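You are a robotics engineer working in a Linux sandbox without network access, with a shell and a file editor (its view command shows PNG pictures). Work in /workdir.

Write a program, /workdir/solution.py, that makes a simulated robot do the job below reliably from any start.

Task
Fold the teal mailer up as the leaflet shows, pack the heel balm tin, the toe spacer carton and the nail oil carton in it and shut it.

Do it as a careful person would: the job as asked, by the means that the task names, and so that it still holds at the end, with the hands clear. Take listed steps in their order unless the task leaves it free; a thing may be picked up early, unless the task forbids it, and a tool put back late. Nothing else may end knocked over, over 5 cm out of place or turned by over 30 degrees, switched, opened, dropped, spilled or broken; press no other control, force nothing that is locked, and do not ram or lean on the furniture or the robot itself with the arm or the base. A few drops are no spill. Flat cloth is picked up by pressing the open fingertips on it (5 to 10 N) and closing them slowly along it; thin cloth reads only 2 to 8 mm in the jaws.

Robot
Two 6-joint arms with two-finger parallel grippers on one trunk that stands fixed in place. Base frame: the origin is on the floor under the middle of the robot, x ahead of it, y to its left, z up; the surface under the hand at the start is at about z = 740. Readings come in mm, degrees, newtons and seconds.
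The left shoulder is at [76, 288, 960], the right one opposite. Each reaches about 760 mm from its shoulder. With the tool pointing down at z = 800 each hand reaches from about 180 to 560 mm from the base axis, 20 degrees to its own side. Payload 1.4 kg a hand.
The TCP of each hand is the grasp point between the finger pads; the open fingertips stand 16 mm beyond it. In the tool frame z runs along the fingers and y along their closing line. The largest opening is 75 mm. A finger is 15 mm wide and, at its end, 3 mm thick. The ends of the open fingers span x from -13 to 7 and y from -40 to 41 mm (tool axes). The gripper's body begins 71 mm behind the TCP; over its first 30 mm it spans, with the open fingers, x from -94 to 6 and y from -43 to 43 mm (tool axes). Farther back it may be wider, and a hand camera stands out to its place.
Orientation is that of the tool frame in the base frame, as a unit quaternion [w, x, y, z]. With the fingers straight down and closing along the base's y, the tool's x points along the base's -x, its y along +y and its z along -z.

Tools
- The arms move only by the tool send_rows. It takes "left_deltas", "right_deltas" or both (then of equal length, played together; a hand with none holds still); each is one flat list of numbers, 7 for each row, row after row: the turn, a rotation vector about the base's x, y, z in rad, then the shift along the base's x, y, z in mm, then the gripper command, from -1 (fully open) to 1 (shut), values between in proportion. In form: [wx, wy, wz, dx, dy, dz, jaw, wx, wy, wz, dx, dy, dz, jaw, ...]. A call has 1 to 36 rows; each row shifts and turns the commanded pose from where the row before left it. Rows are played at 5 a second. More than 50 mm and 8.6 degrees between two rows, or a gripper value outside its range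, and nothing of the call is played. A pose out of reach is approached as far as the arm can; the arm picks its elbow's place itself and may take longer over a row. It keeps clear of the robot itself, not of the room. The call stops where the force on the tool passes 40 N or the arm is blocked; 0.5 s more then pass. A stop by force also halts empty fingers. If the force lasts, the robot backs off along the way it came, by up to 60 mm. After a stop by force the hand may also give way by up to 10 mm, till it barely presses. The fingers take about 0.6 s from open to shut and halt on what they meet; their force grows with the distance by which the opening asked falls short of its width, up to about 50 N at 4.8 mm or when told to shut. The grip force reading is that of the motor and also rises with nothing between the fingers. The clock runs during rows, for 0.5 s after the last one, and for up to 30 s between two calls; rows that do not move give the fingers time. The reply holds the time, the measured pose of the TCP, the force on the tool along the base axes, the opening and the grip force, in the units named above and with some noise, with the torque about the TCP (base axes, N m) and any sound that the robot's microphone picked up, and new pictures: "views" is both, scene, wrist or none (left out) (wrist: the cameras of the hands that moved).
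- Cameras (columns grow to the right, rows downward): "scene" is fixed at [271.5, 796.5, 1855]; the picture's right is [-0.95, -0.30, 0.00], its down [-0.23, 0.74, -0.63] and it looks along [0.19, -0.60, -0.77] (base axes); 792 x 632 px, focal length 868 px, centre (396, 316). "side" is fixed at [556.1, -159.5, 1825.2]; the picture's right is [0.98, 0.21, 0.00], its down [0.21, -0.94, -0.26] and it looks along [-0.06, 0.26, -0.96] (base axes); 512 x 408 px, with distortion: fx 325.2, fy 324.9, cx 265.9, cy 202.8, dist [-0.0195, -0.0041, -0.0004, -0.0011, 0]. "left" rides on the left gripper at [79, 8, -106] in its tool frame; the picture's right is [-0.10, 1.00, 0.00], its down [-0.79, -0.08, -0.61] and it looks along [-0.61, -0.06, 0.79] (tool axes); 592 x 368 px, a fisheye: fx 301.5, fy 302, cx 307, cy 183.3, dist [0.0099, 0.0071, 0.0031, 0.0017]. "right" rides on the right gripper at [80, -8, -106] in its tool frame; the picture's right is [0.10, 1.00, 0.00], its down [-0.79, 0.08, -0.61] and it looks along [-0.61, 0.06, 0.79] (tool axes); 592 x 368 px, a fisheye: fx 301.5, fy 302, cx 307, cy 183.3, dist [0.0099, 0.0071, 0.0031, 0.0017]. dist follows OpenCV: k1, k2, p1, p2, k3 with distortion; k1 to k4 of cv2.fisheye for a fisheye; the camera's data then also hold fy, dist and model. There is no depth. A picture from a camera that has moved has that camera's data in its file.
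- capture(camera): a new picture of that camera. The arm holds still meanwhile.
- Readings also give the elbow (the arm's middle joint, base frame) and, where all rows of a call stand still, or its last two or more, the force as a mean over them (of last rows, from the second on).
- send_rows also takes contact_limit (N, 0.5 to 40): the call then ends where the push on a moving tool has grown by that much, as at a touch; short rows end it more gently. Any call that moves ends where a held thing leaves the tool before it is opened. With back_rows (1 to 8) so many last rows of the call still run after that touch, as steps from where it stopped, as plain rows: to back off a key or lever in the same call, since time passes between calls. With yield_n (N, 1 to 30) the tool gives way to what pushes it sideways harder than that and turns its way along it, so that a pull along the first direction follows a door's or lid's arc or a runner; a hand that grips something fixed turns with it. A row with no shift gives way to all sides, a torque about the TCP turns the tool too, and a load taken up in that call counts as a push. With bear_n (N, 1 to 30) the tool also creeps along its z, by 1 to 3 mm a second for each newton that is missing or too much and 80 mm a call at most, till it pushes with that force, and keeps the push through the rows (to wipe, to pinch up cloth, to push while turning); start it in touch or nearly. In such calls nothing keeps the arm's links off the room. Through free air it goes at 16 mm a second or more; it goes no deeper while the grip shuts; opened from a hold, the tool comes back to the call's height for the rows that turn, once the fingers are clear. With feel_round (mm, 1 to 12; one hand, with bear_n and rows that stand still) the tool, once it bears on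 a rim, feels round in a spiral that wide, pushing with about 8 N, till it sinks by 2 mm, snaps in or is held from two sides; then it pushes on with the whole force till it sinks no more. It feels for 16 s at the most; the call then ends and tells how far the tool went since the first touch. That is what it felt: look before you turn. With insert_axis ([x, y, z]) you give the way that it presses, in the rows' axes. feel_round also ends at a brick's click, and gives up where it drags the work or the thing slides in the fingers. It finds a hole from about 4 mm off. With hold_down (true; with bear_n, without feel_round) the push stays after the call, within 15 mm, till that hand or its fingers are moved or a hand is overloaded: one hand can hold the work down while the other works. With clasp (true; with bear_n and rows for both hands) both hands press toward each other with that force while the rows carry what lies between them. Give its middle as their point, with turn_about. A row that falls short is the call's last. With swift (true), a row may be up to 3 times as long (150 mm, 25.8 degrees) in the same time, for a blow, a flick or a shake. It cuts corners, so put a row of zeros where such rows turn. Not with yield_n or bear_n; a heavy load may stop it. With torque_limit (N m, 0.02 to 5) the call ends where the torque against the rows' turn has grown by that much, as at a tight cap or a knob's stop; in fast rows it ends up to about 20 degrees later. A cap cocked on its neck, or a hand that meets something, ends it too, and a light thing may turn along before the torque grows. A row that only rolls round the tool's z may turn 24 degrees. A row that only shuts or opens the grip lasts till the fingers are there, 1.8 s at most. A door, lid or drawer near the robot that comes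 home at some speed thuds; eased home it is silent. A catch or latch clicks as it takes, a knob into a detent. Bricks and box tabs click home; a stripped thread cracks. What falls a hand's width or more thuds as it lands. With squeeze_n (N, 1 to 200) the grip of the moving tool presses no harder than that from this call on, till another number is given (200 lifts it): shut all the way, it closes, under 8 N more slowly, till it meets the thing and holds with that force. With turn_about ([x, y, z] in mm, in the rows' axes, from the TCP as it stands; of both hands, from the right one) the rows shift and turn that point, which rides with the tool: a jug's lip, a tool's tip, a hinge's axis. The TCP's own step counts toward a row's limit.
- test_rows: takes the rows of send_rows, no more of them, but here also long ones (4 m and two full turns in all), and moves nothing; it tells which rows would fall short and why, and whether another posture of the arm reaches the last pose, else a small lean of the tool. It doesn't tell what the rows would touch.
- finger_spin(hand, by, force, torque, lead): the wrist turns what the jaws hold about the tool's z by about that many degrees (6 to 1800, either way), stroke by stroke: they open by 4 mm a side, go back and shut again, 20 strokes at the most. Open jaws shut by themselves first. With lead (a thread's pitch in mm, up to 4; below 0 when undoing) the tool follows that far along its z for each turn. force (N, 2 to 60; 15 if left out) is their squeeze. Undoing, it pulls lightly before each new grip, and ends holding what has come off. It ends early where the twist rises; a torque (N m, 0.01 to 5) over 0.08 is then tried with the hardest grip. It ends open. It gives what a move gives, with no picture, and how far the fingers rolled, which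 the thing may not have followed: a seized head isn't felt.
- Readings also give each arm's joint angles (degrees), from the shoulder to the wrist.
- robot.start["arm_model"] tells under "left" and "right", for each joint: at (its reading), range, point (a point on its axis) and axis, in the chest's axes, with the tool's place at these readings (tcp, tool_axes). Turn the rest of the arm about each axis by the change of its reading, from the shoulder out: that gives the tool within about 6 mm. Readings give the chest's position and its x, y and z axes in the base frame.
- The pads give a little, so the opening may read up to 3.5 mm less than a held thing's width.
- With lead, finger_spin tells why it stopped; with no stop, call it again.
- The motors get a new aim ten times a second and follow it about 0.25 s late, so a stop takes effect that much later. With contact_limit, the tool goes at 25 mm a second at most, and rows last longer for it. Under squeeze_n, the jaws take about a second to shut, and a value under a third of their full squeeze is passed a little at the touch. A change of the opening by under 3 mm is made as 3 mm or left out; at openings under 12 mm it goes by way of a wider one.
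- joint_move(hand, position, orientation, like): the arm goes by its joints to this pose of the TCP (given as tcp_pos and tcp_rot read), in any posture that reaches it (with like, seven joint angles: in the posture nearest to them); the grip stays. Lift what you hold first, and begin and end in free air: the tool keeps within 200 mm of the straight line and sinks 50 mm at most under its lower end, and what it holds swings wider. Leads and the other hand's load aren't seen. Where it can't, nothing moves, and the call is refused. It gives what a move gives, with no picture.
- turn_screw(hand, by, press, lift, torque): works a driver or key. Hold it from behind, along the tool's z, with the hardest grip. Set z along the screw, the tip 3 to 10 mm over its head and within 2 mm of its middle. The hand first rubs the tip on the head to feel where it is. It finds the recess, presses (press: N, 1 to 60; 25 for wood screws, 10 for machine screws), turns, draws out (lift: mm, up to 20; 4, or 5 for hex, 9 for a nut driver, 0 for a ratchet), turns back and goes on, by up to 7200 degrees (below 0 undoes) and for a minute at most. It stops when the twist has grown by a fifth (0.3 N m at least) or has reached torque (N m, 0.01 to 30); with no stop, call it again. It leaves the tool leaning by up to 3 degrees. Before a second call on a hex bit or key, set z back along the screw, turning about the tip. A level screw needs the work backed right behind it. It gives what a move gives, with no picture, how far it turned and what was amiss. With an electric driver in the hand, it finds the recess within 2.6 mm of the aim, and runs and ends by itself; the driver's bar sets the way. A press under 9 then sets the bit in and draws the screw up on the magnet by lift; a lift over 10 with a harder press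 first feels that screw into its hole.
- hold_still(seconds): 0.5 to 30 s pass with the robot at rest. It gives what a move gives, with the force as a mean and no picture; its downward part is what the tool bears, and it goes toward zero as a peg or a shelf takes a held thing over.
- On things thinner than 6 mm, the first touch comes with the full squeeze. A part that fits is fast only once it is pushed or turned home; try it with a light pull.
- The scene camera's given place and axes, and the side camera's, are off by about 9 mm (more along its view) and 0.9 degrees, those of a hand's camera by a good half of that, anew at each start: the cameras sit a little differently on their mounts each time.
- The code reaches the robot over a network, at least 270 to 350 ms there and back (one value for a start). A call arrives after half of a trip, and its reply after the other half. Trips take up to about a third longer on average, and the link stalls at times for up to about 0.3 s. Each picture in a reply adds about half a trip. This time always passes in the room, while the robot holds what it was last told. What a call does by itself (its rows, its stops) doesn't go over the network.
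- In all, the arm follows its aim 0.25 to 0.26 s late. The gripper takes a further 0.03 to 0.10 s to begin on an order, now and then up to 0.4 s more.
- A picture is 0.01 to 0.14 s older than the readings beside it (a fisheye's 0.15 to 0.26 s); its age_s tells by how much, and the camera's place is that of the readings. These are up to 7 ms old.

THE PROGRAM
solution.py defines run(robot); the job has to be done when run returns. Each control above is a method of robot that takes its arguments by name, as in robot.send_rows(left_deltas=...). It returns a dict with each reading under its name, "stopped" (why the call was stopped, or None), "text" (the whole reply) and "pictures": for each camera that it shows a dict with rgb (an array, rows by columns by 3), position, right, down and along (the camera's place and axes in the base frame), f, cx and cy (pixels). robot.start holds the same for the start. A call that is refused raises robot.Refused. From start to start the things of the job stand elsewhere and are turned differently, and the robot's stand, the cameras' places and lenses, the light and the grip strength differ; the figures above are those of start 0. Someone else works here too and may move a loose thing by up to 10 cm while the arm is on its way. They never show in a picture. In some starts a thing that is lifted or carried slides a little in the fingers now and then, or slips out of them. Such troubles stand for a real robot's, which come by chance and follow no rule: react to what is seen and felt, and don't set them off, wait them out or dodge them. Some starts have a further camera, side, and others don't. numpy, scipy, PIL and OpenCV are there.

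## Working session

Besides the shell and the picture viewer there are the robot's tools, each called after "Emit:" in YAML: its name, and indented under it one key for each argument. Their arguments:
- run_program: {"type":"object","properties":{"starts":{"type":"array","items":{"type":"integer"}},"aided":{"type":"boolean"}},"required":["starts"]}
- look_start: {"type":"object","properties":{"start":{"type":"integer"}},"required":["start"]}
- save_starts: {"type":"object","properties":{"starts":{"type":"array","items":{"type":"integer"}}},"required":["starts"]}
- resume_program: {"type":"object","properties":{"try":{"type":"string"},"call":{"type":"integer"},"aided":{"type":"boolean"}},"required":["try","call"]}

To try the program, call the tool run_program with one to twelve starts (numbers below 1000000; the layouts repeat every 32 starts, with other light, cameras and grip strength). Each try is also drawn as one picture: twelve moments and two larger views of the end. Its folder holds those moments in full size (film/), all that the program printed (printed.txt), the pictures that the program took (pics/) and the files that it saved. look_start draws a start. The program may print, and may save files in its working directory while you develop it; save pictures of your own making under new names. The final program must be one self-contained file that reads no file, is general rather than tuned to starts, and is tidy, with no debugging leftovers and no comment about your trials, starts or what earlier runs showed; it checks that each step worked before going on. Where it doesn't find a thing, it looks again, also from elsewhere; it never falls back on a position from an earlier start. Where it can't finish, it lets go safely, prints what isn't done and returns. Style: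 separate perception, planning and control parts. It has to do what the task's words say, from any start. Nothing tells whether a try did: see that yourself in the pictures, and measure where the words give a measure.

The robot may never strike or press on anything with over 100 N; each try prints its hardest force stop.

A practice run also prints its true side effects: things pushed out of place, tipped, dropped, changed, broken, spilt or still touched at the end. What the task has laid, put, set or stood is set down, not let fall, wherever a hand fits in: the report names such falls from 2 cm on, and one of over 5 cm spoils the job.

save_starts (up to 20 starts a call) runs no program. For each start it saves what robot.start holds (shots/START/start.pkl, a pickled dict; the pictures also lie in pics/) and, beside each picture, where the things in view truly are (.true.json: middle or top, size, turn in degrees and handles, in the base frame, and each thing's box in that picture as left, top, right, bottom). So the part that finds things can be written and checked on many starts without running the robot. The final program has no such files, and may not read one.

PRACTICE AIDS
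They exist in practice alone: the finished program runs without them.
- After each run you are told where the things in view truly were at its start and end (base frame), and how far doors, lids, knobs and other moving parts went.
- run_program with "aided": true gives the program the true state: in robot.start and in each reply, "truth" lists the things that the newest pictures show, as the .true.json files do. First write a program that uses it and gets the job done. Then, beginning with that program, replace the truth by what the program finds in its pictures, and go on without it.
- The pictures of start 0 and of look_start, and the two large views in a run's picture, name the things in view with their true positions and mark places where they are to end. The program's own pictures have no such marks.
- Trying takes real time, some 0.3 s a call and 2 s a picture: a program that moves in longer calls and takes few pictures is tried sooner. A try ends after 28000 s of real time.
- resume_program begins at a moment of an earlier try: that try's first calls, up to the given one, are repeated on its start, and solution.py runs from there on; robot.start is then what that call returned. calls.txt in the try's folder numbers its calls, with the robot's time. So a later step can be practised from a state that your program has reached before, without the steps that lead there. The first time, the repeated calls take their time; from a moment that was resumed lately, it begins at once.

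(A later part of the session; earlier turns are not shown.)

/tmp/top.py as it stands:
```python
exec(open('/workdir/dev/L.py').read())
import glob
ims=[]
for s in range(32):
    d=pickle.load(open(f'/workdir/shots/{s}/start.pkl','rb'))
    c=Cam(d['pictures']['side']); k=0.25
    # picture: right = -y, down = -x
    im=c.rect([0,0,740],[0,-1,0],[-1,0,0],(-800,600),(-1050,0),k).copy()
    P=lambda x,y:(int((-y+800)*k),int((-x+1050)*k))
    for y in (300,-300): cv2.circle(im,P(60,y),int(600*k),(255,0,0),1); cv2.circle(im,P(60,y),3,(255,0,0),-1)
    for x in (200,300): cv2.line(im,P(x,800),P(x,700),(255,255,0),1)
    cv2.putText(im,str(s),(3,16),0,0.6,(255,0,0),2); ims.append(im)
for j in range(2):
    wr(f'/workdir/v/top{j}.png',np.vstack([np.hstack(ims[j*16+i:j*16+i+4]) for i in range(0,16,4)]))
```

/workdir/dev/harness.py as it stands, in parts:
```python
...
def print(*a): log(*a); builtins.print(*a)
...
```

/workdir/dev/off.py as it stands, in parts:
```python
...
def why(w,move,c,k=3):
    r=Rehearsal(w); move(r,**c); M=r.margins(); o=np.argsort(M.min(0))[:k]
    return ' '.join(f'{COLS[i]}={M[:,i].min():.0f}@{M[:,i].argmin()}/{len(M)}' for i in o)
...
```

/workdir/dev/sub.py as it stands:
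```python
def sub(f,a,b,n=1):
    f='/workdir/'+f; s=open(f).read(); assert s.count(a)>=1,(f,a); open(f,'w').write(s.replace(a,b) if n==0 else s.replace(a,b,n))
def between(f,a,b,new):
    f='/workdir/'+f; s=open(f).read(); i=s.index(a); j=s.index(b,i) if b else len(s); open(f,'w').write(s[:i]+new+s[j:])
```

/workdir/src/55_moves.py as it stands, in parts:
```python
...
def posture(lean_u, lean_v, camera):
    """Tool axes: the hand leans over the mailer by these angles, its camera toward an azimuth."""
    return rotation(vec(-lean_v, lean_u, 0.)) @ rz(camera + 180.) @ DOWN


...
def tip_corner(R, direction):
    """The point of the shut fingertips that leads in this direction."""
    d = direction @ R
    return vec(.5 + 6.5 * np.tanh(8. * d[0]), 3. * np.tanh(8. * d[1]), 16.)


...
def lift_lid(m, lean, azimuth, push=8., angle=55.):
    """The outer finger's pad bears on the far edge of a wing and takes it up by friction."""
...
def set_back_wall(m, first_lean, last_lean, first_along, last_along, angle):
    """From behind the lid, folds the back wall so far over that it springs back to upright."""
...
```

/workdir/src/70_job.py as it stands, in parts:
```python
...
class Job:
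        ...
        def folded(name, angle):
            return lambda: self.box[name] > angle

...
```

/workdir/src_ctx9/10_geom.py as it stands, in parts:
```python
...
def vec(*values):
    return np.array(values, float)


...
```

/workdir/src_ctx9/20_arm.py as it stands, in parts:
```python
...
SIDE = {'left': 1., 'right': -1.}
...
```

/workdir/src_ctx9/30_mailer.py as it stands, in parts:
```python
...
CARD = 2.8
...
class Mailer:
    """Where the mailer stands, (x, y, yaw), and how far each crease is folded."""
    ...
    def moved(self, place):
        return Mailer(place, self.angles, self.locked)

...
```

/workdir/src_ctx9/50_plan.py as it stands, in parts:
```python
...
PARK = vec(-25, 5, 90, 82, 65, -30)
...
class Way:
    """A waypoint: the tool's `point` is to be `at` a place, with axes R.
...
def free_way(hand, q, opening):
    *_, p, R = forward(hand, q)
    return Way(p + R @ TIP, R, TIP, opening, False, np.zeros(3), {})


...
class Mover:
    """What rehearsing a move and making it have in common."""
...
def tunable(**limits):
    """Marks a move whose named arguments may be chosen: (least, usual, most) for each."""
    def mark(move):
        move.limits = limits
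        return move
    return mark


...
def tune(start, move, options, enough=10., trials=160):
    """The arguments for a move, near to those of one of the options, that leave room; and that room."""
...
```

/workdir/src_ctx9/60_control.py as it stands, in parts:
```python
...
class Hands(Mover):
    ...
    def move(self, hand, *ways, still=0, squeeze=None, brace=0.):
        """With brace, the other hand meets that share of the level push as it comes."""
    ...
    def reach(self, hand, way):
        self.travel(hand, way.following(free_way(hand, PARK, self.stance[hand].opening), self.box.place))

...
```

```bash
cd /workdir && cat > dev/x_pin.py <<'E'
import os; os.environ['OPENBLAS_NUM_THREADS']='1'
exec(open('/workdir/dev/top.py').read().split("if __name__")[0])
@tunable(x=(400,420,450),y=(0,120,260),yaw=(20,90,135),u=(-35,-20,50),v=(70,130,228),lu=(-60,0,60),lv=(-30,40,65),cam=(-90,90,450),**lift_lid.limits,**set_back_wall.limits)
def allb(m,x,y,yaw,s,u,v,lu,lv,cam,**k):
    m.box.place=vec(x,y,yaw); R=posture(lu,s*lv,cam); spot=vec(u,s*v,CARD)
    m.reach('right',Way(spot+30*Z,R,tip_corner(R,-Z),0.)); m.move('right',Way(spot),Way(force=-20*Z))
    lift_lid(m,**{n:k[n] for n in lift_lid.limits}); m.box['back']=18; m.box['lid']=0
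    set_back_wall(m,angle=155,**{n:k[n] for n in set_back_wall.limits})
allb.limits['first_along']=(-80,20,85); allb.limits['last_along']=(-85,20,85)
b=Mailer(vec(0,0,0)); b['front']=76
m=Mover(b,{h:free_way(h,PARK,40.) for h in SIDE},[])
s=int(sys.argv[1]); rnd=np.random.default_rng(1); names=['x','y','yaw','u','v','lu','lv','cam']
for rep in range(4):
    opts=[dict({n:rnd.uniform(allb.limits[n][0],allb.limits[n][2]) for n in names},s=s) for _ in range(250)]
    c,room=tune(m,allb,opts,enough=20.,trials=600); print(s,why(m,allb,c,3),' '.join(f'{v:.0f}' for v in c.values()),flush=True)
E
time (python3 dev/x_pin.py 1 & python3 dev/x_pin.py -1; wait)
```

```text
1 Rbox=-14@45/52 Ltrunk=1@5/52 Lbox=8@33/52 437 238 108 -35 81 -11 26 247 -0 185 13 8 11 20 1
-1 Lbox=8@33/52 Rbox=10@43/52 Lik=12@24/52 416 70 78 -9 173 -53 -3 112 -0 185 19 6 13 11 -1
1 Rbox=4@42/52 Lik=8@16/52 Lbox=9@33/52 450 57 111 -34 205 -42 5 166 -7 186 9 5 6 30 1
-1 Rbox=7@44/52 Lbox=8@33/52 Lik=12@0/52 426 36 77 -35 222 -49 -18 450 -1 185 17 7 21 21 -1
1 Rbox=-8@43/52 Ltrunk=2@4/52 Rtrunk=3@2/52 448 117 111 40 178 -24 13 374 0 185 11 12 14 -2 1
-1 Lbox=8@33/52 Lik=12@0/52 Rbox=18@43/52 418 0 77 -23 214 -41 -17 122 -1 183 14 9 20 15 -1
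1 Rbox=7@43/52 Lbox=8@33/52 Ltrunk=10@5/52 450 146 115 -35 217 -44 14 132 -10 185 18 10 -27 8 1
-1 Rbox=4@43/52 Lbox=8@33/52 Lik=12@0/52 418 8 70 -27 192 -35 -4 450 -2 183 24 -0 21 3 -1
real	6m6.732s
user	9m34.486s
sys	2m18.464s
```

```bash
cd /workdir && python3 - <<'E'
exec(open('dev/sub.py').read())
between('dev/x_pin.py',"s=int(sys.argv[1])",None,'''for n in('x','y','yaw'): allb.limits.pop(n)
allb.limits['lv']=(-45,0,45)
for pl in eval(sys.argv[1]):
    c,room=tune(m,allb,[dict(zip(['x','y','yaw','u','v','lu','lv','cam'],(*pl,-15,180,-50,-8,115)),s=-1)],enough=8.,trials=300)
    m2=Mover(b.moved(vec(*pl)).folded({'front':20}),dict(m.stance),[]); _,r2=tune(m2,set_front_wall,[dict(hand='left',camera=1,angle=150.)])
    print(pl,why(m,allb,c,2),' '.join(f'{v:.0f}' for v in list(c.values())[:11]),'front',round(r2),flush=True)
''')
E
time (python3 dev/x_pin.py "[(380,y,a) for y in (70,130,190) for a in (70,80,90)]" & python3 dev/x_pin.py "[(415,y,a) for y in (70,130,190) for a in (70,80,90)]"; wait) | sort
```

```text
(380, 130, 70) Lik=4@24/52 Lbox=12@34/52 -23 196 -48 -0 134 -1 184 35 14 79 43 front 12
(380, 130, 80) Lbox=7@33/52 Lik=12@0/52 -16 196 -51 -9 119 11 185 24 8 44 30 front 12
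(380, 130, 90) Rbox=7@43/52 Lbox=8@33/52 -14 189 -51 -18 107 -8 185 16 10 25 25 front 12
(380, 190, 70) Lik=-35@24/52 Lbox=4@33/52 -15 180 -50 -8 115 -0 185 35 10 6 20 front 12
(380, 190, 80) Lbox=4@33/52 Lik=7@24/52 -27 207 -51 -20 103 -1 184 35 9 34 17 front 12
(380, 190, 90) Lik=5@24/52 Lbox=8@33/52 -35 208 -51 -31 87 -5 185 20 10 44 27 front 12
(380, 70, 70) Lbox=7@33/52 Lik=12@0/52 -16 204 -42 1 150 10 185 26 3 34 23 front 12
(380, 70, 80) Lbox=8@33/52 Rbox=11@44/52 -15 180 -50 -1 115 0 185 16 9 20 20 front 12
(380, 70, 90) Lbox=8@33/52 Lik=12@0/52 -22 201 -50 -17 115 -6 185 14 11 32 18 front 11
(415, 130, 70) Lik=-6@24/52 Lbox=11@34/52 -16 204 -44 -13 126 6 185 35 12 85 28 front 12
(415, 130, 80) Lbox=6@33/52 Lik=10@24/52 -27 204 -52 -19 103 -1 184 25 13 33 22 front 12
(415, 130, 90) Rbox=1@44/52 Rik=7@1/52 -20 187 -51 -25 100 -2 185 16 13 19 20 front 12
(415, 190, 70) Lik=-40@24/52 Lbox=6@33/52 -15 180 -50 -8 115 0 185 35 10 57 20 front 12
(415, 190, 80) Lik=2@24/52 Lbox=7@34/52 -34 200 -56 -23 93 7 185 35 16 61 47 front 12
(415, 190, 90) Rbox=-13@43/52 Lik=-2@24/52 -31 198 -54 -16 209 1 185 20 17 26 21 front 12
(415, 70, 70) Lbox=9@34/52 Lik=12@0/52 -17 199 -49 -8 115 4 186 29 4 68 52 front 12
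(415, 70, 80) Lbox=8@33/52 Rbox=11@43/52 -11 187 -52 -9 115 5 184 16 11 25 28 front 12
(415, 70, 90) Rbox=-0@43/52 Lbox=8@33/52 -15 187 -50 -20 115 0 185 16 10 20 20 front 11
real	1m43.768s
user	2m41.836s
sys	0m38.554s
```

```bash
cd /workdir && wc -l src/*.py && cat src/70_job.py
```

```text
    98 src/10_geom.py
   116 src/20_arm.py
   144 src/30_mailer.py
   266 src/40_sight.py
   116 src/42_sight2.py
   111 src/44_things.py
   339 src/50_plan.py
    68 src/52_places.py
   421 src/55_moves.py
   157 src/56_moves2.py
   240 src/60_control.py
   269 src/70_job.py
     7 src/90_main.py
  2352 total
# ======================================================================
# The job: which step is due, and whether it has worked
# ======================================================================

LOOKOUTS = [vec(swing, *arm, 90, 0) for arm in ((5, 90, 82), (25, 65, 70)) for swing in (10, 45, -20)]
UPRIGHT, SQUARE_WING, BENT_TUCK = 72., 79., 46.


def sweep_postures(*values):
    return dict(zip(fold_front_ear.limits, values))


class Job:
    def __init__(self, hands):
        self.m, self.box = hands, hands.box
        self.toe = Item('toe spacer carton', 'orange', (38, 21), 17., 8.)
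        self.nail = Item('nail oil carton', 'purple', (42, 15), 18., 8.)
        self.tin = Item('heel balm tin', 'green', (25, 25), 17., 10.)
        self.items, self.board = (self.toe, self.nail, self.tin), Item('board', 'wood', (120, 65), 8.)
        self.floorplan, self.stowed, self.count = None, {}, collections.Counter()

    def steps(self):
        """The leaflet's steps: name, the test whether it is done, and what brings it nearer."""
        def folded(name, angle):
            return lambda: self.box[name] > angle

        yield 'find the things', lambda: self.floorplan is not None, self.survey
        yield 'fold up the front wall', folded('front', UPRIGHT), self.front_wall
        yield 'fold up the back wall', self.back_stands, self.back_wall
        for side in (1, -1):
            yield f'fold in the {FLANK[side]} ears', partial(self.ears_in, side), partial(self.side_wall, side)
        for side in (-1, 1):
            yield f'lock the {FLANK[side]} side wall', partial(self.locked, side), partial(self.side_wall, side)
        for item in self.items:
            yield f'pack the {item.name}', partial(self.packed, item), partial(self.pack, item)
        for side in (1, -1):
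            yield f'bend the {FLANK[side]} wing', folded(FLANK[side] + ' wing', SQUARE_WING), partial(self.wing, side)
        yield 'bend the tuck', folded('tuck', BENT_TUCK), self.tuck
        yield 'shut the lid', self.is_shut, self.lid

    def work(self):
        """Goes through the steps in their order; gives the names of those that are not done."""
        steps = list(self.steps())
        for number, (name, done, advance) in enumerate(steps):
            for _ in range(12):
                if done():
                    break
                try:
                    advance()
                    self.stand_back()
                except Trouble as trouble:
                    print(f'{name}: {trouble}')
                    self.recover()
            if not done():
                self.recover()
                return [step[0] for step in steps[number:]]
        return []

    def stand_back(self):
        """Parks the free hands and looks at the mailer, if need be also from elsewhere."""
        free = [hand for hand in SIDE if hand not in self.m.grips]
        for q in [PARK] + LOOKOUTS[:1]:
            for hand in free:
                self.m.park(hand, q)
            if self.m.observe(*SIDE):
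                for item, place in self.stowed.items():
                    item.place = self.box.place + rz(self.box.place[2]) @ place
                return
        raise Trouble('the mailer is not seen')

    def recover(self):
        """Takes both hands off the mailer."""
        for _ in range(3):
            try:
                self.m.relax()
                for hand in sorted(SIDE, key=lambda h: h in self.m.grips):
                    self.m.withdraw(hand)
                return self.stand_back()
            except Trouble as trouble:
                print(f'letting go: {trouble}')

    def attempt(self, move, options, least):
        """Makes a move in the best way near one of the options, if that leaves enough room."""
        choice, room = tune(self.m, move, options)
        if room >= least:
            move(self.m, **choice)
        return room >= least

    def perform(self, move, *options, **fixed):
        if not self.attempt(move, [{**option, **fixed} for option in options or [{}]], -25.):
            raise Trouble('there is no room to ' + move.__name__.replace('_', ' '))

    def harder(self, name, first, step, last):
        """A value that grows each time the same fold has to be made again."""
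        self.count[name] += 1
        return min(first + step * (self.count[name] - 1), last)

    # Finding things

    def survey(self):
        m = self.m
        self.stand_back()
        for item in self.items:
            if not self.locate(item):
                raise Trouble(f'the {item.name} is not seen')
        self.board.place, _ = find_thing(m.pictures, m.sight.mean, self.board, [item.place for item in self.items], 25.)
        m.blocks = [self.board, *self.items]
        near, _ = table_edge(m.pictures, m.sight.mean, self.box.place[0] - 50.)
        self.floorplan = Floorplan(near, max(np.vstack(self.box.outlines())[:, 0].max() + 25., 700.))

    def spot(self, item):
        """Searches the latest pictures for an item; tells whether they show it."""
        pictures, state = self.m.pictures, self.m.sight.mean
        seeds = [(*spot, 0.) for spot in strongest_spots(pictures, state, item.colour, item.top, 32, 3)]
        place, agreement = find_thing(pictures, state, item, seeds, 12.)
        if agreement >= .2:
            self.note(item, place)
        return agreement >= .2

    def note(self, item, place):
        item.place = place
        self.stowed.pop(item, None)
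        if self.box.locked and self.box.holds(item):
            item.top, self.stowed[item] = item.height + CARD, self.box.relative(place)
        else:
            on_board = self.floorplan is None or self.board.gap(frame_of(place)[1]) == 0.
            item.top = item.height + self.board.top * on_board

    def locate(self, item):
        """Looks for an item, if need be also from elsewhere; tells whether it is seen."""
        for q in LOOKOUTS:
            if self.spot(item):
                return True
            self.m.park('right', q)
            self.m.observe('right')
        return self.spot(item)

    # Moving and holding the mailer

    def bring(self, station, gain=1.2):
        """Slides the mailer toward the best place for a station; tells whether that was needed."""
        goal = self.floorplan.better_place(self.m, station, gain + .3 * self.count[station])
        if goal is None:
            return False
        self.count[station] += 1
        route = self.floorplan.route(self.m, goal)
        for hand, (how, *_) in list(self.m.grips.items()):
            if how is let_go and self.attempt(slide, [dict(hand=hand, route=route)], 0.):
                return True
            self.free(hand)
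        for count, least in ((8, 4.), (6, 4.), (4, 4.), (3, -10.)):
            options = [dict(hand=hand, camera=camera, along=along, route=route[:count])
                       for along in (0, -55, 55) for camera in (1, -1) for hand in SIDE]
            if self.attempt(carry, options, least):
                return True
        raise Trouble('no hand can slide the mailer')

    def free(self, *hands):
        for hand in hands:
            release(self.m, hand)
            self.m.park(hand)

    # The folds

    def front_wall(self):
        if self.box['front'] < 14.:
            inset = (4., 1.5, 6.)[self.count['pry'] % 3]
            options = [dict(hand=hand, camera=camera, along=along, inset=inset)
                       for hand in SIDE for camera in (1, -1) for along in (-50, 50)]
            if self.attempt(pry_up, options, -3. * self.count['drag']):
                self.count['pry'] += 1
            else:
                self.drag()
        elif not self.bring(FOR_END_WALLS):
            self.perform(set_front_wall, hand='left', camera=1, angle=self.harder('front', 150., 5., 160.))

    def drag(self):
        _, y, yaw = self.box.place
        self.count['drag'] += 1
        goal = self.floorplan.better_place(self.m, Station((405, np.clip(y, 60, 260), yaw), (20, 80, .1)), -1.)
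        self.perform(drag_blank, *(dict(hand=hand, camera=camera) for camera in (180, 90, 270) for hand in SIDE),
                     route=self.floorplan.route(self.m, goal))

    def back_stands(self):
        return self.box['back'] > max(86.5 - 2. * self.count['back'], UPRIGHT)

    def back_wall(self):
        if 'right' not in self.m.grips:
            if self.bring(FOR_END_WALLS, 2.):
                return
            self.perform(pin_for_lid)
        if self.box['back'] + .6 * self.box['lid'] < 10.:
            return self.perform(lift_lid, push=self.harder('lift', 8., 1., 11.))
        self.perform(set_back_wall, angle=self.harder('back', 155., 3., 161.))
        self.free(*SIDE)

    def open_ears(self, side):
        return [end for end in ('front', 'back') if self.box[f'{FLANK[side]} {end} ear'] < UPRIGHT]

    def ears_in(self, side):
        return not self.open_ears(side)

    def locked(self, side):
        return FLANK[side] + ' outer' in self.box.locked

    def side_wall(self, side):
        hand, holder = FLANK[side], FLANK[-side]
        self.free(hand)
        if (side < 0 or holder not in self.m.grips) and self.bring(FOR_SIDE_WALLS):
            return
        if holder not in self.m.grips:
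            self.perform(hold, hand=holder, camera=-side, lean=30., along=-side * 63., tilt=11.)
        raised = self.box[hand + ' outer'] > 25.
        if not raised and self.open_ears(side):
            for end in self.open_ears(side):
                self.perform({'front': fold_front_ear, 'back': fold_back_ear}[end], side=side,
                             angle=self.harder((end, side), 159., 5., 169.))
        elif self.box['back'] < (86. if raised else 80.) - self.count['stand']:
            self.perform(stand_back_wall, side=side, push=self.harder('stand', 3.5, 1., 6.))
        else:
            if not self.box.locked:
                stand_front_wall(self.m, holder)
            self.perform(roll_side_wall if raised else raise_side_wall, side=side)

    def packed(self, item):
        return item in self.stowed

    def slot(self, item):
        """Where along the mailer an item goes: the cartons to the sides, the tin between them."""
        if item is not self.tin:
            return -53. if item is self.toe else 53.
        return np.mean([place[1] - np.sign(place[1]) * other.half[1] for other, place in self.stowed.items()])

    def pack(self, item):
        m, v = self.m, self.slot(item)
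        facings = (-90, -135, 180) if item.round else (180,)
        if m.load:
            self.perform(put_in, *(dict(facing=facing) for facing in facings), v=v)
        else:
            self.free(*SIDE)
            if self.bring(FOR_THE_LID):
                return
            if not self.locate(item):
                raise Trouble(f'the {item.name} is not seen')
            m.blocks = [self.board, *self.items]
            if self.packed(item):
                return
            self.perform(pack, *(dict(flip=flip, facing=facing, lean=lean) for facing in facings
                                 for lean in ((20, 38) if item.round else (38,))
                                 for flip in range(0, 360, 30 if item.round else 180)), item=item, v=v)
        self.note(item, self.box.place + rz(self.box.place[2]) @ (v * Y))
        m.blocks = [self.board, *self.items]
        self.stand_back()
        self.locate(item)

    def wing(self, side):
        if not self.bring(FOR_THE_LID):
            postures = sweep_postures(*{1: (3, 33, 220, -53, -15, 249), -1: (-1, 46, 144, -53, 27, 257)}[side])
            self.perform(fold_wing, postures, side=side, camera=-side, angle=self.harder(('wing', side), 169., 3., 175.))

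    def tuck(self):
        if not self.bring(FOR_THE_LID):
            self.perform(fold_tuck, side=-1, camera=-1, angle=self.harder('tuck', 115., 6., 127.))

    def lid(self):
        self.perform(shut_lid, side=-1, camera=-1)

    def is_shut(self):
        return self.box['lid'] > 84. and self.box['tuck'] > 80.
```

```bash
cd /workdir && cat src/55_moves.py
```

```text
# ======================================================================
# Planning: the moves
# ======================================================================

NO_FORCE = np.zeros(3)


def rest_after(angle):
    """Where a crease comes to rest after it was folded this far."""
    return max(0.56 * (angle - 7.), 0.)


def posture(lean_u, lean_v, camera):
    """Tool axes: the hand leans over the mailer by these angles, its camera toward an azimuth."""
    return rotation(vec(-lean_v, lean_u, 0.)) @ rz(camera + 180.) @ DOWN


def leaning(azimuth, lean, tilt):
    """Tool axes with the camera toward an azimuth; the hand leans that way, and tilts across it."""
    return rz(azimuth) @ rx(tilt) @ ry(lean) @ rz(180.) @ DOWN


def tip_corner(R, direction):
    """The point of the shut fingertips that leads in this direction."""
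    d = direction @ R
    return vec(.5 + 6.5 * np.tanh(8. * d[0]), 3. * np.tanh(8. * d[1]), 16.)


class Fork:
    """The two fingers astride a panel's free edge, closing across its crease.

    The outer finger is the one beyond the edge.  `camera` (1 or -1) is the side
    of the hand's camera and `lean` the hand's lean along the crease, toward it.
    """

    def __init__(self, name, camera, lean, along):
        panel = PANELS[INDEX[name]]
        self.name, self.azimuth, self.camera, self.lean = name, panel.inward, camera, lean
        self.inward = heading(panel.inward)
        self.crease = panel.crease + along * panel.axis + CARD / 2 * Z
        self.length = ((panel.crease - panel.corners) @ self.inward).max()

    def axes(self, tilt):
        """The hand leans outward, over the free edge, by tilt."""
        return (rz(self.azimuth) @ ry(-tilt) @ rx(-self.camera * self.lean)
                @ rz(180. + 90. * self.camera) @ DOWN)

    def outer(self, opening):
        return vec(.5 + 6.5 * np.tanh(self.lean / 5.), -self.camera * opening / 2, 16.)

    def inner(self, opening):
        return self.outer(-opening)

    def ray(self, angle):
        return sin(angle) * Z - cos(angle) * self.inward

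    def on_panel(self, angle, radius):
        return self.crease + radius * self.ray(angle)


def press_down(m, hand, u, v, lean, camera, force):
    """Pins flat card to the table with both open fingertips."""
    spot, R = vec(u, v, CARD), leaning(camera, lean, 0.)
    m.reach(hand, Way(spot + 35 * Z, R, tip_corner(R, -Z), OPEN))
    m.look(hand)
    m.move(hand, Way(spot + 6 * Z, R, step=12.), Way(spot, step=3.), Way(force=-force * Z))


@tunable(u=(-30, 30, 150), v=(-60, 0, 60), lean=(-25, 0, 25), camera=(0, 180, 360))
def drag_blank(m, hand, route, **where):
    """Slides the flat blank under the open fingertips."""
    press_down(m, hand, force=13., **where)
    spot, R = m.here(hand)
    ways, last = [], m.box.place
    for place in route:
        forth = unit((place - last) * (X + Y)) @ rz(place[2])
        ways.append(Way(spot, R, force=4.5 * forth - 13 * Z, place=place, step=12.))
        last = place
    m.move(hand, *ways, still=2)
    m.move(hand, Way(force=NO_FORCE), Way(spot + 35 * Z))


@tunable(lean=(-35, 3, 35), along=(-75, -50, 75), tilt=(37, 48, 48))
def pry_up(m, hand, camera, lean, along, tilt, inset):
    """Lifts the flat front wall: one finger pins the crease, the other pinches the edge and rises."""
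    name = 'front'
    fork = Fork(name, camera, lean, along)
    foot = fork.on_panel(0., -inset) + CARD / 2 * Z
    m.reach(hand, Way(foot + 35 * Z, fork.axes(3.), fork.inner(OPEN), OPEN, touch={name: ANYHOW}))
    m.look(hand)
    m.move(hand, Way(foot + 6 * Z, step=10.), Way(foot, step=2.), Way(force=-16 * Z), still=1)
    m.move(hand, Way(force=2 * fork.inward - 16 * Z, shut=True), still=5, squeeze=10.)
    m.check_grip(hand, fork.length - 15., OPEN - 2.)
    m.move(hand, Way(R=fork.axes(-4.), turn=1., force=5 * fork.inward - 25 * Z, folds={name: 7.}))
    m.move(hand, Way(rows=2), Way(R=fork.axes(-tilt), turn=1.8, folds={name: tilt}), squeeze=15.)
    rest = rest_after(tilt + 2.)
    m.move(hand, Way(R=fork.axes(-rest), turn=5., force=-5 * Z, folds={name: rest}), Way(shut=False, rows=2),
           Way(foot + 5 * Z, force=NO_FORCE), Way(foot + 35 * Z))


def take_hold(m, hand, fork, tilt, deepest):
    """Clamps a raised panel; gives the grip's distance from the crease and the angle that the panel had."""
    name = fork.name

    def layout():
        angle = m.box[name]
        slant = min(tilt, 90. - angle)
        return angle, slant, min(deepest, fork.length * sin(angle) / cos(slant))

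    def outer_at(angle):
        return fork.on_panel(angle, fork.length) - depth * fork.ray(90. - slant) - CARD / 2 * fork.inward

    def spanned(angle):
        return CARD + min(depth * np.tan(np.radians(90. - slant - angle)), fork.length * cos(angle))

    start, slant, depth = layout()
    wide = min(spanned(start) + 26., OPEN)
    m.reach(hand, Way(outer_at(start) - 12 * fork.inward + (depth + 15.) * fork.ray(90. - slant),
                      fork.axes(slant), fork.outer(wide), wide, touch=dict.fromkeys(m.box.in_line(name), ANYHOW)))
    m.look(hand)
    start, slant, depth = layout()
    wide = min(spanned(start) + 26., OPEN)
    beside = outer_at(start) - 12 * fork.inward
    narrow = spanned(start) + 3.
    m.move(hand, Way(beside + (depth + 10.) * fork.ray(90. - slant), fork.axes(slant), fork.outer(wide), wide),
           Way(beside, step=10.), Way(outer_at(start), step=6.),
           Way(point=fork.outer(narrow), opening=narrow, rows=3), Way(shut=True, force=-2 * Z),
           still=3, squeeze=HARDEST_GRIP)
    m.move(hand, *(Way(outer_at(a), point=fork.outer(spanned(a)), opening=spanned(a), folds={name: a},
                       force=-4 * Z, step=8.) for a in np.linspace(start, 90. - slant, 4)), still=1)
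    m.check_grip(hand, 0.3, 9.)
    return fork.length - depth, start


def clamped(fork, radius, angle, **more):
    """The waypoint at which the clamped panel stands at this angle."""
    return Way(fork.on_panel(angle, radius), fork.axes(90. - angle), fork.outer(0.),
               folds={fork.name: angle}, **more)


def swing_to(m, fork, radius, angle, **more):
    start = m.box[fork.name]
    count = int(abs(angle - start) / 15.) + 1
    return [clamped(fork, radius, a, **more) for a in np.linspace(start, angle, count + 1)[1:]]


def let_go(m, hand, fork, radius, tilt, rest):
    rest = m.box.locked.get(fork.name, rest)
    angle = max(rest, 90. - tilt)
    m.move(hand, *swing_to(m, fork, radius, angle, force=-2 * Z))
    wide = min(24. + fork.length * sin(angle - rest), OPEN)
    spot = fork.on_panel(angle, radius) + 10 * fork.ray(angle + 90.)
    m.move(hand, Way(spot + 8 * Z, point=fork.inner(wide), opening=wide, shut=False, force=NO_FORCE,
                     rows=4, folds={fork.name: rest}),
           Way(spot + (fork.length - radius + 20.) * fork.ray(angle), step=15.))


@tunable(lean=(-45, 10, 45), along=(-70, 0, 70), tilt=(5, 13, 35))
def hold(m, hand, camera, lean, along, tilt, route=()):
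    """Takes the mailer by its front wall, slides it along a route of places and keeps hold of it."""
    fork = Fork('front', camera, lean, along)
    radius, rest = take_hold(m, hand, fork, tilt, 46. if m.box['front'] < 60. else 36.)
    m.grips[hand] = let_go, fork, radius, tilt, max(rest, rest_after(86.))
    m.move(hand, *swing_to(m, fork, radius, max(86., rest), force=-4 * Z))
    slide(m, hand, route)


@tunable()
def slide(m, hand, route):
    _, fork, radius, *_ = m.grips[hand]
    m.move(hand, *(clamped(fork, radius, m.box['front'], force=-3 * Z, place=place, step=18., turn=5.)
                   for place in route), Way(force=-6 * Z))


def stand_front_wall(m, hand):
    _, fork, radius, *_ = m.grips[hand]
    m.move(hand, clamped(fork, radius, 88.))


def release(m, hand):
    """Ends whatever hold the hand has on the mailer."""
    if hand in m.grips:
        how, *arguments = m.grips.pop(hand)
        how(m, hand, *arguments)


@tunable(**hold.limits)
def carry(m, hand, **how):
    hold(m, hand, **how)
    release(m, hand)


@tunable(lean=(-30, 4, 30), along=(-50, 45, 50), tilt=(20, 20, 45))
def set_front_wall(m, hand, camera, lean, along, tilt, angle):
    """Folds the front wall so far over that it springs back to upright."""
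    fork = Fork('front', camera, lean, along)
    radius, _ = take_hold(m, hand, fork, tilt, 34.)
    m.move(hand, *swing_to(m, fork, radius, angle, force=-5 * Z), still=2)
    let_go(m, hand, fork, radius, tilt, rest_after(angle))


def lift_off(m, hand, distance=40.):
    at, R = m.here(hand)
    m.move(hand, Way(force=NO_FORCE), Way(at + 10 * Z, step=10.), Way(at + 10 * Z - distance * R[:, 2]))


def fingertip_on(m, name, u, v, folds, R, force, **more):
    """The waypoint at which the shut fingertips have pushed a panel to these angles."""
    spot, normal = m.box.folded(folds).on_panel(name, u, v)
    return Way(spot - CARD / 2 * normal, R, tip_corner(R, normal), force=force * normal, folds=folds, **more)


@tunable(u=(-17, 0, 17), v=(175, 190, 193), lean=(-50, 20, 50), camera=(0, 120, 360))
def pin_for_lid(m, u, v, lean, camera):
    """The right hand pins the flat left side wall, which the lid passes by."""
    press_down(m, 'right', u, v, lean, camera, 24.)
    m.grips['right'] = lift_off, 90.
    for angle in (60., 90., 115., 135., 156.):
        m.imagine({'back': angle})


@tunable(lean=(-25, 0, 45), azimuth=(180, 185, 200))
def lift_lid(m, lean, azimuth, push=8., angle=55.):
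    """The outer finger's pad bears on the far edge of a wing and takes it up by friction."""
    fork = Fork('back', -1, lean, 0.)
    fork.azimuth = azimuth
    inward, edge, wide, tilt = heading(azimuth), vec(230., 110., 0.), 45., 8.
    m.reach('left', Way(edge - 14 * inward + 30 * Z, fork.axes(tilt), fork.outer(wide), wide, touch={'left wing': ANYHOW}))
    m.look('left')

    def lifted(wall, push, lift):
        folds = {'back': wall, 'lid': min(.7 * wall, 4. * lift)}
        spot, normal = m.box.folded(folds).on_panel('left wing', *edge[:2])
        toward = unit(vec(HALF_DEPTH, 65., 0.) - spot)
        return Way(spot, fork.axes(tilt - .5 * (wall + folds['lid'])), force=push * toward + lift * normal,
                   folds=folds, step=12.)

    m.move('left', Way(edge - 14 * inward + 8 * Z, step=10.), Way(edge - 14 * inward + Z, force=-4 * Z, step=2.),
           Way(edge + Z, force=4 * inward - 3 * Z, rows=4), Way(force=push * inward - 2 * Z, rows=2))
    m.move('left', *(lifted(wall, push, 1.8) for wall in (3., 9., 18., 30., 42., angle)),
           lifted(.7 * angle, push, .8), lifted(rest_after(angle - 15.), 0., 0.))
    at, R = m.here('left')
    m.move('left', Way(at - 15 * inward - 40 * R[:, 2]))


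@tunable(first_lean=(-25, 16, 35), last_lean=(-25, 10, 35), first_along=(10, 50, 85), last_along=(10, 60, 85))
def set_back_wall(m, first_lean, last_lean, first_along, last_along, angle):
    """From behind the lid, folds the back wall so far over that it springs back to upright."""
    def pushing(wall, moment):
        lean, along = (np.interp(wall, (45., 115.), ends) for ends in ((first_lean, last_lean), (first_along, last_along)))
        u = np.interp(wall, (30., 50., 72., 85., 115., 150.), (280., 255., 200., 170., 148., 128.))
        R = Fork('back', -1, lean, 0.).axes(np.clip(132. - wall, 10., 52.))
        return fingertip_on(m, 'lid', u, along, {'back': wall, 'lid': 0.}, R, moment / (u - HALF_DEPTH), step=16.)

    def aside(wall):
        return Way(pushing(wall, 0.).at + (20 * X if wall > 60. else -22 * Z))

    first = pushing(m.box['back'], 0.)
    m.reach('left', Way(first.at + 55 * X - 18 * Z, first.R, first.point, 0.,
                        touch=dict.fromkeys(('tuck', 'lid', 'back'), ANYHOW)))
    m.look('left')
    start = m.box['back']
    walls = [wall for wall in (35., 50., 62., 72., 85., 100., 115., 128., 140.) if wall > start + 7.]
    m.move('left', aside(start), *(pushing(wall, 170. + wall) for wall in walls), pushing(angle, 700.), still=1)
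    m.push_home('left', m.box.on_panel('back', 128., 0.)[1], 22.)
    last = pushing(86., 0.)
    m.move('left', pushing(135., 200.), pushing(110., 80.), last,
           Way(last.at + 45 * X - 5 * Z, folds={'left back ear': -15., 'right back ear': -15.}))


def sweep_limits(first, last):
    """Limits for the first and the last posture of a sweep (two leans and the camera's azimuth)."""
    ranges = {'u': (-55, 50), 'v': (-40, 65), 'camera': (60, 300)}
    return {f'{end}_{name}': (low, usual, high) for end, posture in (('first', first), ('last', last))
            for (name, (low, high)), usual in zip(ranges.items(), posture)}


def sweep(m, side, name, spots, moment, angle, postures, giving=0., brace=0.):
    """Folds a flap about an upright crease with the shut fingertips, from one posture to another."""
    hand, start = FLANK[side], m.box[name]
    first, last = (vec(*(postures[f'{end}_{part}'] for part in ('u', 'v', 'camera'))) for end in ('first', 'last'))
    radius = abs(spots[0][1] - PANELS[INDEX[name]].crease[1])
    parent = PANELS[INDEX[name]].parent
    upright = m.box[parent]

    def pushing(a, share=1.):
        done = np.clip(a / angle, 0., 1.)
        u, v, camera = first + done * (last - first)
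        spot = spots[0] + done * (spots[1] - spots[0])
        folds = {name: a, parent: min(upright + share * giving * (cos(a) + .6), 92.)}
        return fingertip_on(m, name, *spot, folds, posture(u, side * v, side * camera),
                            share * moment / radius, step=8.)

    clear = pushing(start - 22., 0.)
    m.reach(hand, Way(clear.at - 45 * clear.R[:, 2], clear.R, clear.point, 0., touch={name: FROM_OUTSIDE}))
    m.look(hand)
    start, upright = m.box[name], m.box[parent]
    m.move(hand, Way(pushing(start - 22., 0.).at, step=15.), pushing(start, 0.),
           *(pushing(a) for a in np.linspace(start, angle, 9)[1:]), still=1, brace=brace)
    rest = rest_after(angle)
    clear = pushing(rest - 20., 0.)
    m.move(hand, pushing(angle - 25., .6), pushing(angle - 50., .3), pushing(rest, 0.), Way(clear.at, clear.R, clear.point),
           Way(clear.at - 45 * clear.R[:, 2]), brace=brace)


@tunable(**sweep_limits((-9, 50, 95), (-1, 44, 128)))
def fold_front_ear(m, side, angle, **postures):
    spot = vec(-98., side * 145.)
    sweep(m, side, FLANK[side] + ' front ear', (spot, spot), 90., angle, postures)


@tunable(**sweep_limits((7, 56, 181), (-25, 26, 266)))
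def fold_back_ear(m, side, angle, **postures):
    spots = vec(86., side * 147.), vec(98., side * 145.)
    sweep(m, side, FLANK[side] + ' back ear', spots, 90., angle, postures, giving=7.)


def tip_up(m, hand, side, angle):
    """The holding hand rolls the mailer about the lower edge of its own side."""
    at, R = m.here(hand)
    pivot, turn = -side * HALF_WIDTH * Y, rx(side * angle)
    m.move(hand, Way(pivot + turn @ (at - pivot), turn @ R, force=-6 * Z * (angle < 0.), turn=3.))


def side_panels(side):
    return [f'{FLANK[side]} {part}' for part in ('outer', 'top', 'inner', 'front ear', 'back ear')]


def on_side_wall(m, side, lean, along, wall, roll, radius, tilt, opening, force):
    """The waypoint at which the inner finger holds a side wall at an angle, rolled over by another."""
    outer, top, inner, *_ = side_panels(side)
    fork, folds = Fork(outer, -side, lean, 0.), {outer: wall, top: roll / 2, inner: roll / 2}
    spot, normal = m.box.folded(folds).on_panel(inner, along, side * (173.1 + radius))
    return Way(spot - CARD / 2 * normal, fork.axes(tilt), fork.inner(opening + 6. * (roll < 90.)), opening,
               force=force * normal, folds=folds, step=14.)


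@tunable(lean=(-10, 29, 45), along=(-35, -8, 35))
def raise_side_wall(m, side, lean, along):
    """While the other hand tips the mailer, the fingers get under a side wall and swing it up."""
    def pushing(wall, roll, radius, tilt, force):
        return on_side_wall(m, side, lean, along, wall, roll, radius, tilt, 0., force)

    hand, under = FLANK[side], vec(along, side * 212., 12.)
    first = pushing(0., 0., 40., 52., 0.)
    m.reach(hand, Way(under + vec(0., side * 50., 35.), first.R, first.point, 0.,
                      touch=dict.fromkeys(side_panels(side), ANYHOW)))
    m.look(hand)
    tip_up(m, OTHER[hand], side, 11.)
    m.move(hand, Way(under + side * 35 * Y, folds={hand + ' outer': 20.}), Way(under))
    m.move(hand, pushing(28., 5., 42., 52., 1.5))
    tip_up(m, OTHER[hand], side, -11.)
    last = pushing(rest_after(90.), 0., 42., 52., 0.)
    m.move(hand, pushing(45., 8., 42., 52., 1.7), pushing(65., 8., 38., 48., 1.8), pushing(90., 10., 30., 42., 2.5),
           pushing(65., 4., 38., 48., .8), last, Way(last.at + side * 45 * Y))


@tunable(lean=(48, 49, 51), along=(26, 36, 40), first_lean=(-10, 29, 50))
def roll_side_wall(m, side, lean, along, first_lean):
    """Rolls a raised side wall over the ears and presses its tabs home with a sliding pinch and the palm."""
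    hand = FLANK[side]
    outer, top, inner, *_ = side_panels(side)
    fork, rolled = Fork(outer, -side, lean, 0.), m.box[top] + m.box[inner]

    def pushing(wall, roll, *more):
        share = np.clip((wall + roll - 50.) / 110., 0., 1.)
        return on_side_wall(m, side, first_lean + share * (lean - first_lean), along - 40. * (1. - share),
                            wall, max(roll, rolled), *more)

    def outside():
        return pushing(m.box[outer], 0., 42., 52., 0., 0.)

    first = outside()
    m.reach(hand, Way(first.at + vec(0., side * 40., rolled / 3), first.R, first.point, 0.,
                      touch=dict.fromkeys(side_panels(side), WITH_PALM)))
    m.look(hand)
    m.move(hand, outside(), pushing(max(65., m.box[outer]), 8., 38., 48., 0., 1.), pushing(88., 10., 42., 35., 0., 2.))
    m.move(hand, pushing(92., 45., 47., 25., 60., 4.), pushing(92., 70., 47., 18., 70., 4.),
           pushing(91., 95., 47., 12., 64., 4.))

    def pinching(roll, tilt):
        way = pushing(90., roll, 47., tilt, 0., 0.)
        way.opening = (HALF_WIDTH + CARD / 2 - side * way.at[1]) / cos(tilt) + 2.
        way.point, way.force = fork.inner(way.opening), 4. * cos(roll - 90.) * -Z - Z
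        return way

    m.move(hand, pinching(115., 10.), pinching(135., 6.), pinching(155., 3.))
    seat = vec(along - (TIP - PALM)[2] * sin(lean), side * 99.8, WALL + CARD + 4.)
    m.move(hand, Way(seat - side * 6 * Y + 6 * Z, fork.axes(0.), PALM, 23., force=-Z, step=4.))
    for squeeze, push in m.until_clicks(2, ((12., 22.), (9., 28.), (15., 30.), (7., 30.))):
        m.move(hand, Way(force=-Z), Way(opening=23., shut=False, rows=2), Way(seat - side * 4 * Y + 13 * Z))
        m.move(hand, Way(seat + 13 * Z, opening=9., shut=True, folds={top: 90., inner: 90.}), still=3,
               squeeze=HARDEST_GRIP)
        m.move(hand, Way(rows=2), Way(seat, force=-push * Z), still=3, squeeze=squeeze)
    m.move(hand, Way(force=-6 * Z))
    m.move(hand, Way(opening=9., shut=True), still=2, squeeze=HARDEST_GRIP)
    m.box.lock({'front': 90., **dict(zip(side_panels(side), (90., 82., 98., 90., 90.)))})
    m.grips[hand] = open_and_leave,


def open_and_leave(m, hand, opening=28., distance=75.):
    m.move(hand, Way(force=NO_FORCE), Way(opening=opening, shut=False, rows=3))
    at, R = m.here(hand)
    m.move(hand, Way(at - distance * R[:, 2]))


@tunable(lean_u=(0, 12, 45), lean_v=(10, 62, 65), camera=(60, 179, 300))
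def stand_back_wall(m, side, lean_u, lean_v, camera, push):
    """Nudges the back wall on until its ears rest on the base."""
    hand, R = FLANK[side], posture(lean_u, side * lean_v, side * camera)

    def pushing(angle, force):
        return fingertip_on(m, 'back', 108., side * 88., {'back': angle}, R, force, step=8.)

    clear = pushing(m.box['back'], 0.)
    m.reach(hand, Way(clear.at + 18 * X - 40 * R[:, 2], R, clear.point, 0.,
                      touch=dict.fromkeys(('back', 'lid', hand + ' wing'), FROM_OUTSIDE)))
    m.look(hand)
    m.move(hand, Way(pushing(m.box['back'], 0.).at + 18 * X), pushing(m.box['back'], 0.), pushing(93., push), still=1)
    m.push_home(hand, -X, push + 2.)
    m.move(hand, Way(pushing(90., 0.).at + 18 * X, force=NO_FORCE), Way(clear.at + 18 * X - 40 * R[:, 2]))
```

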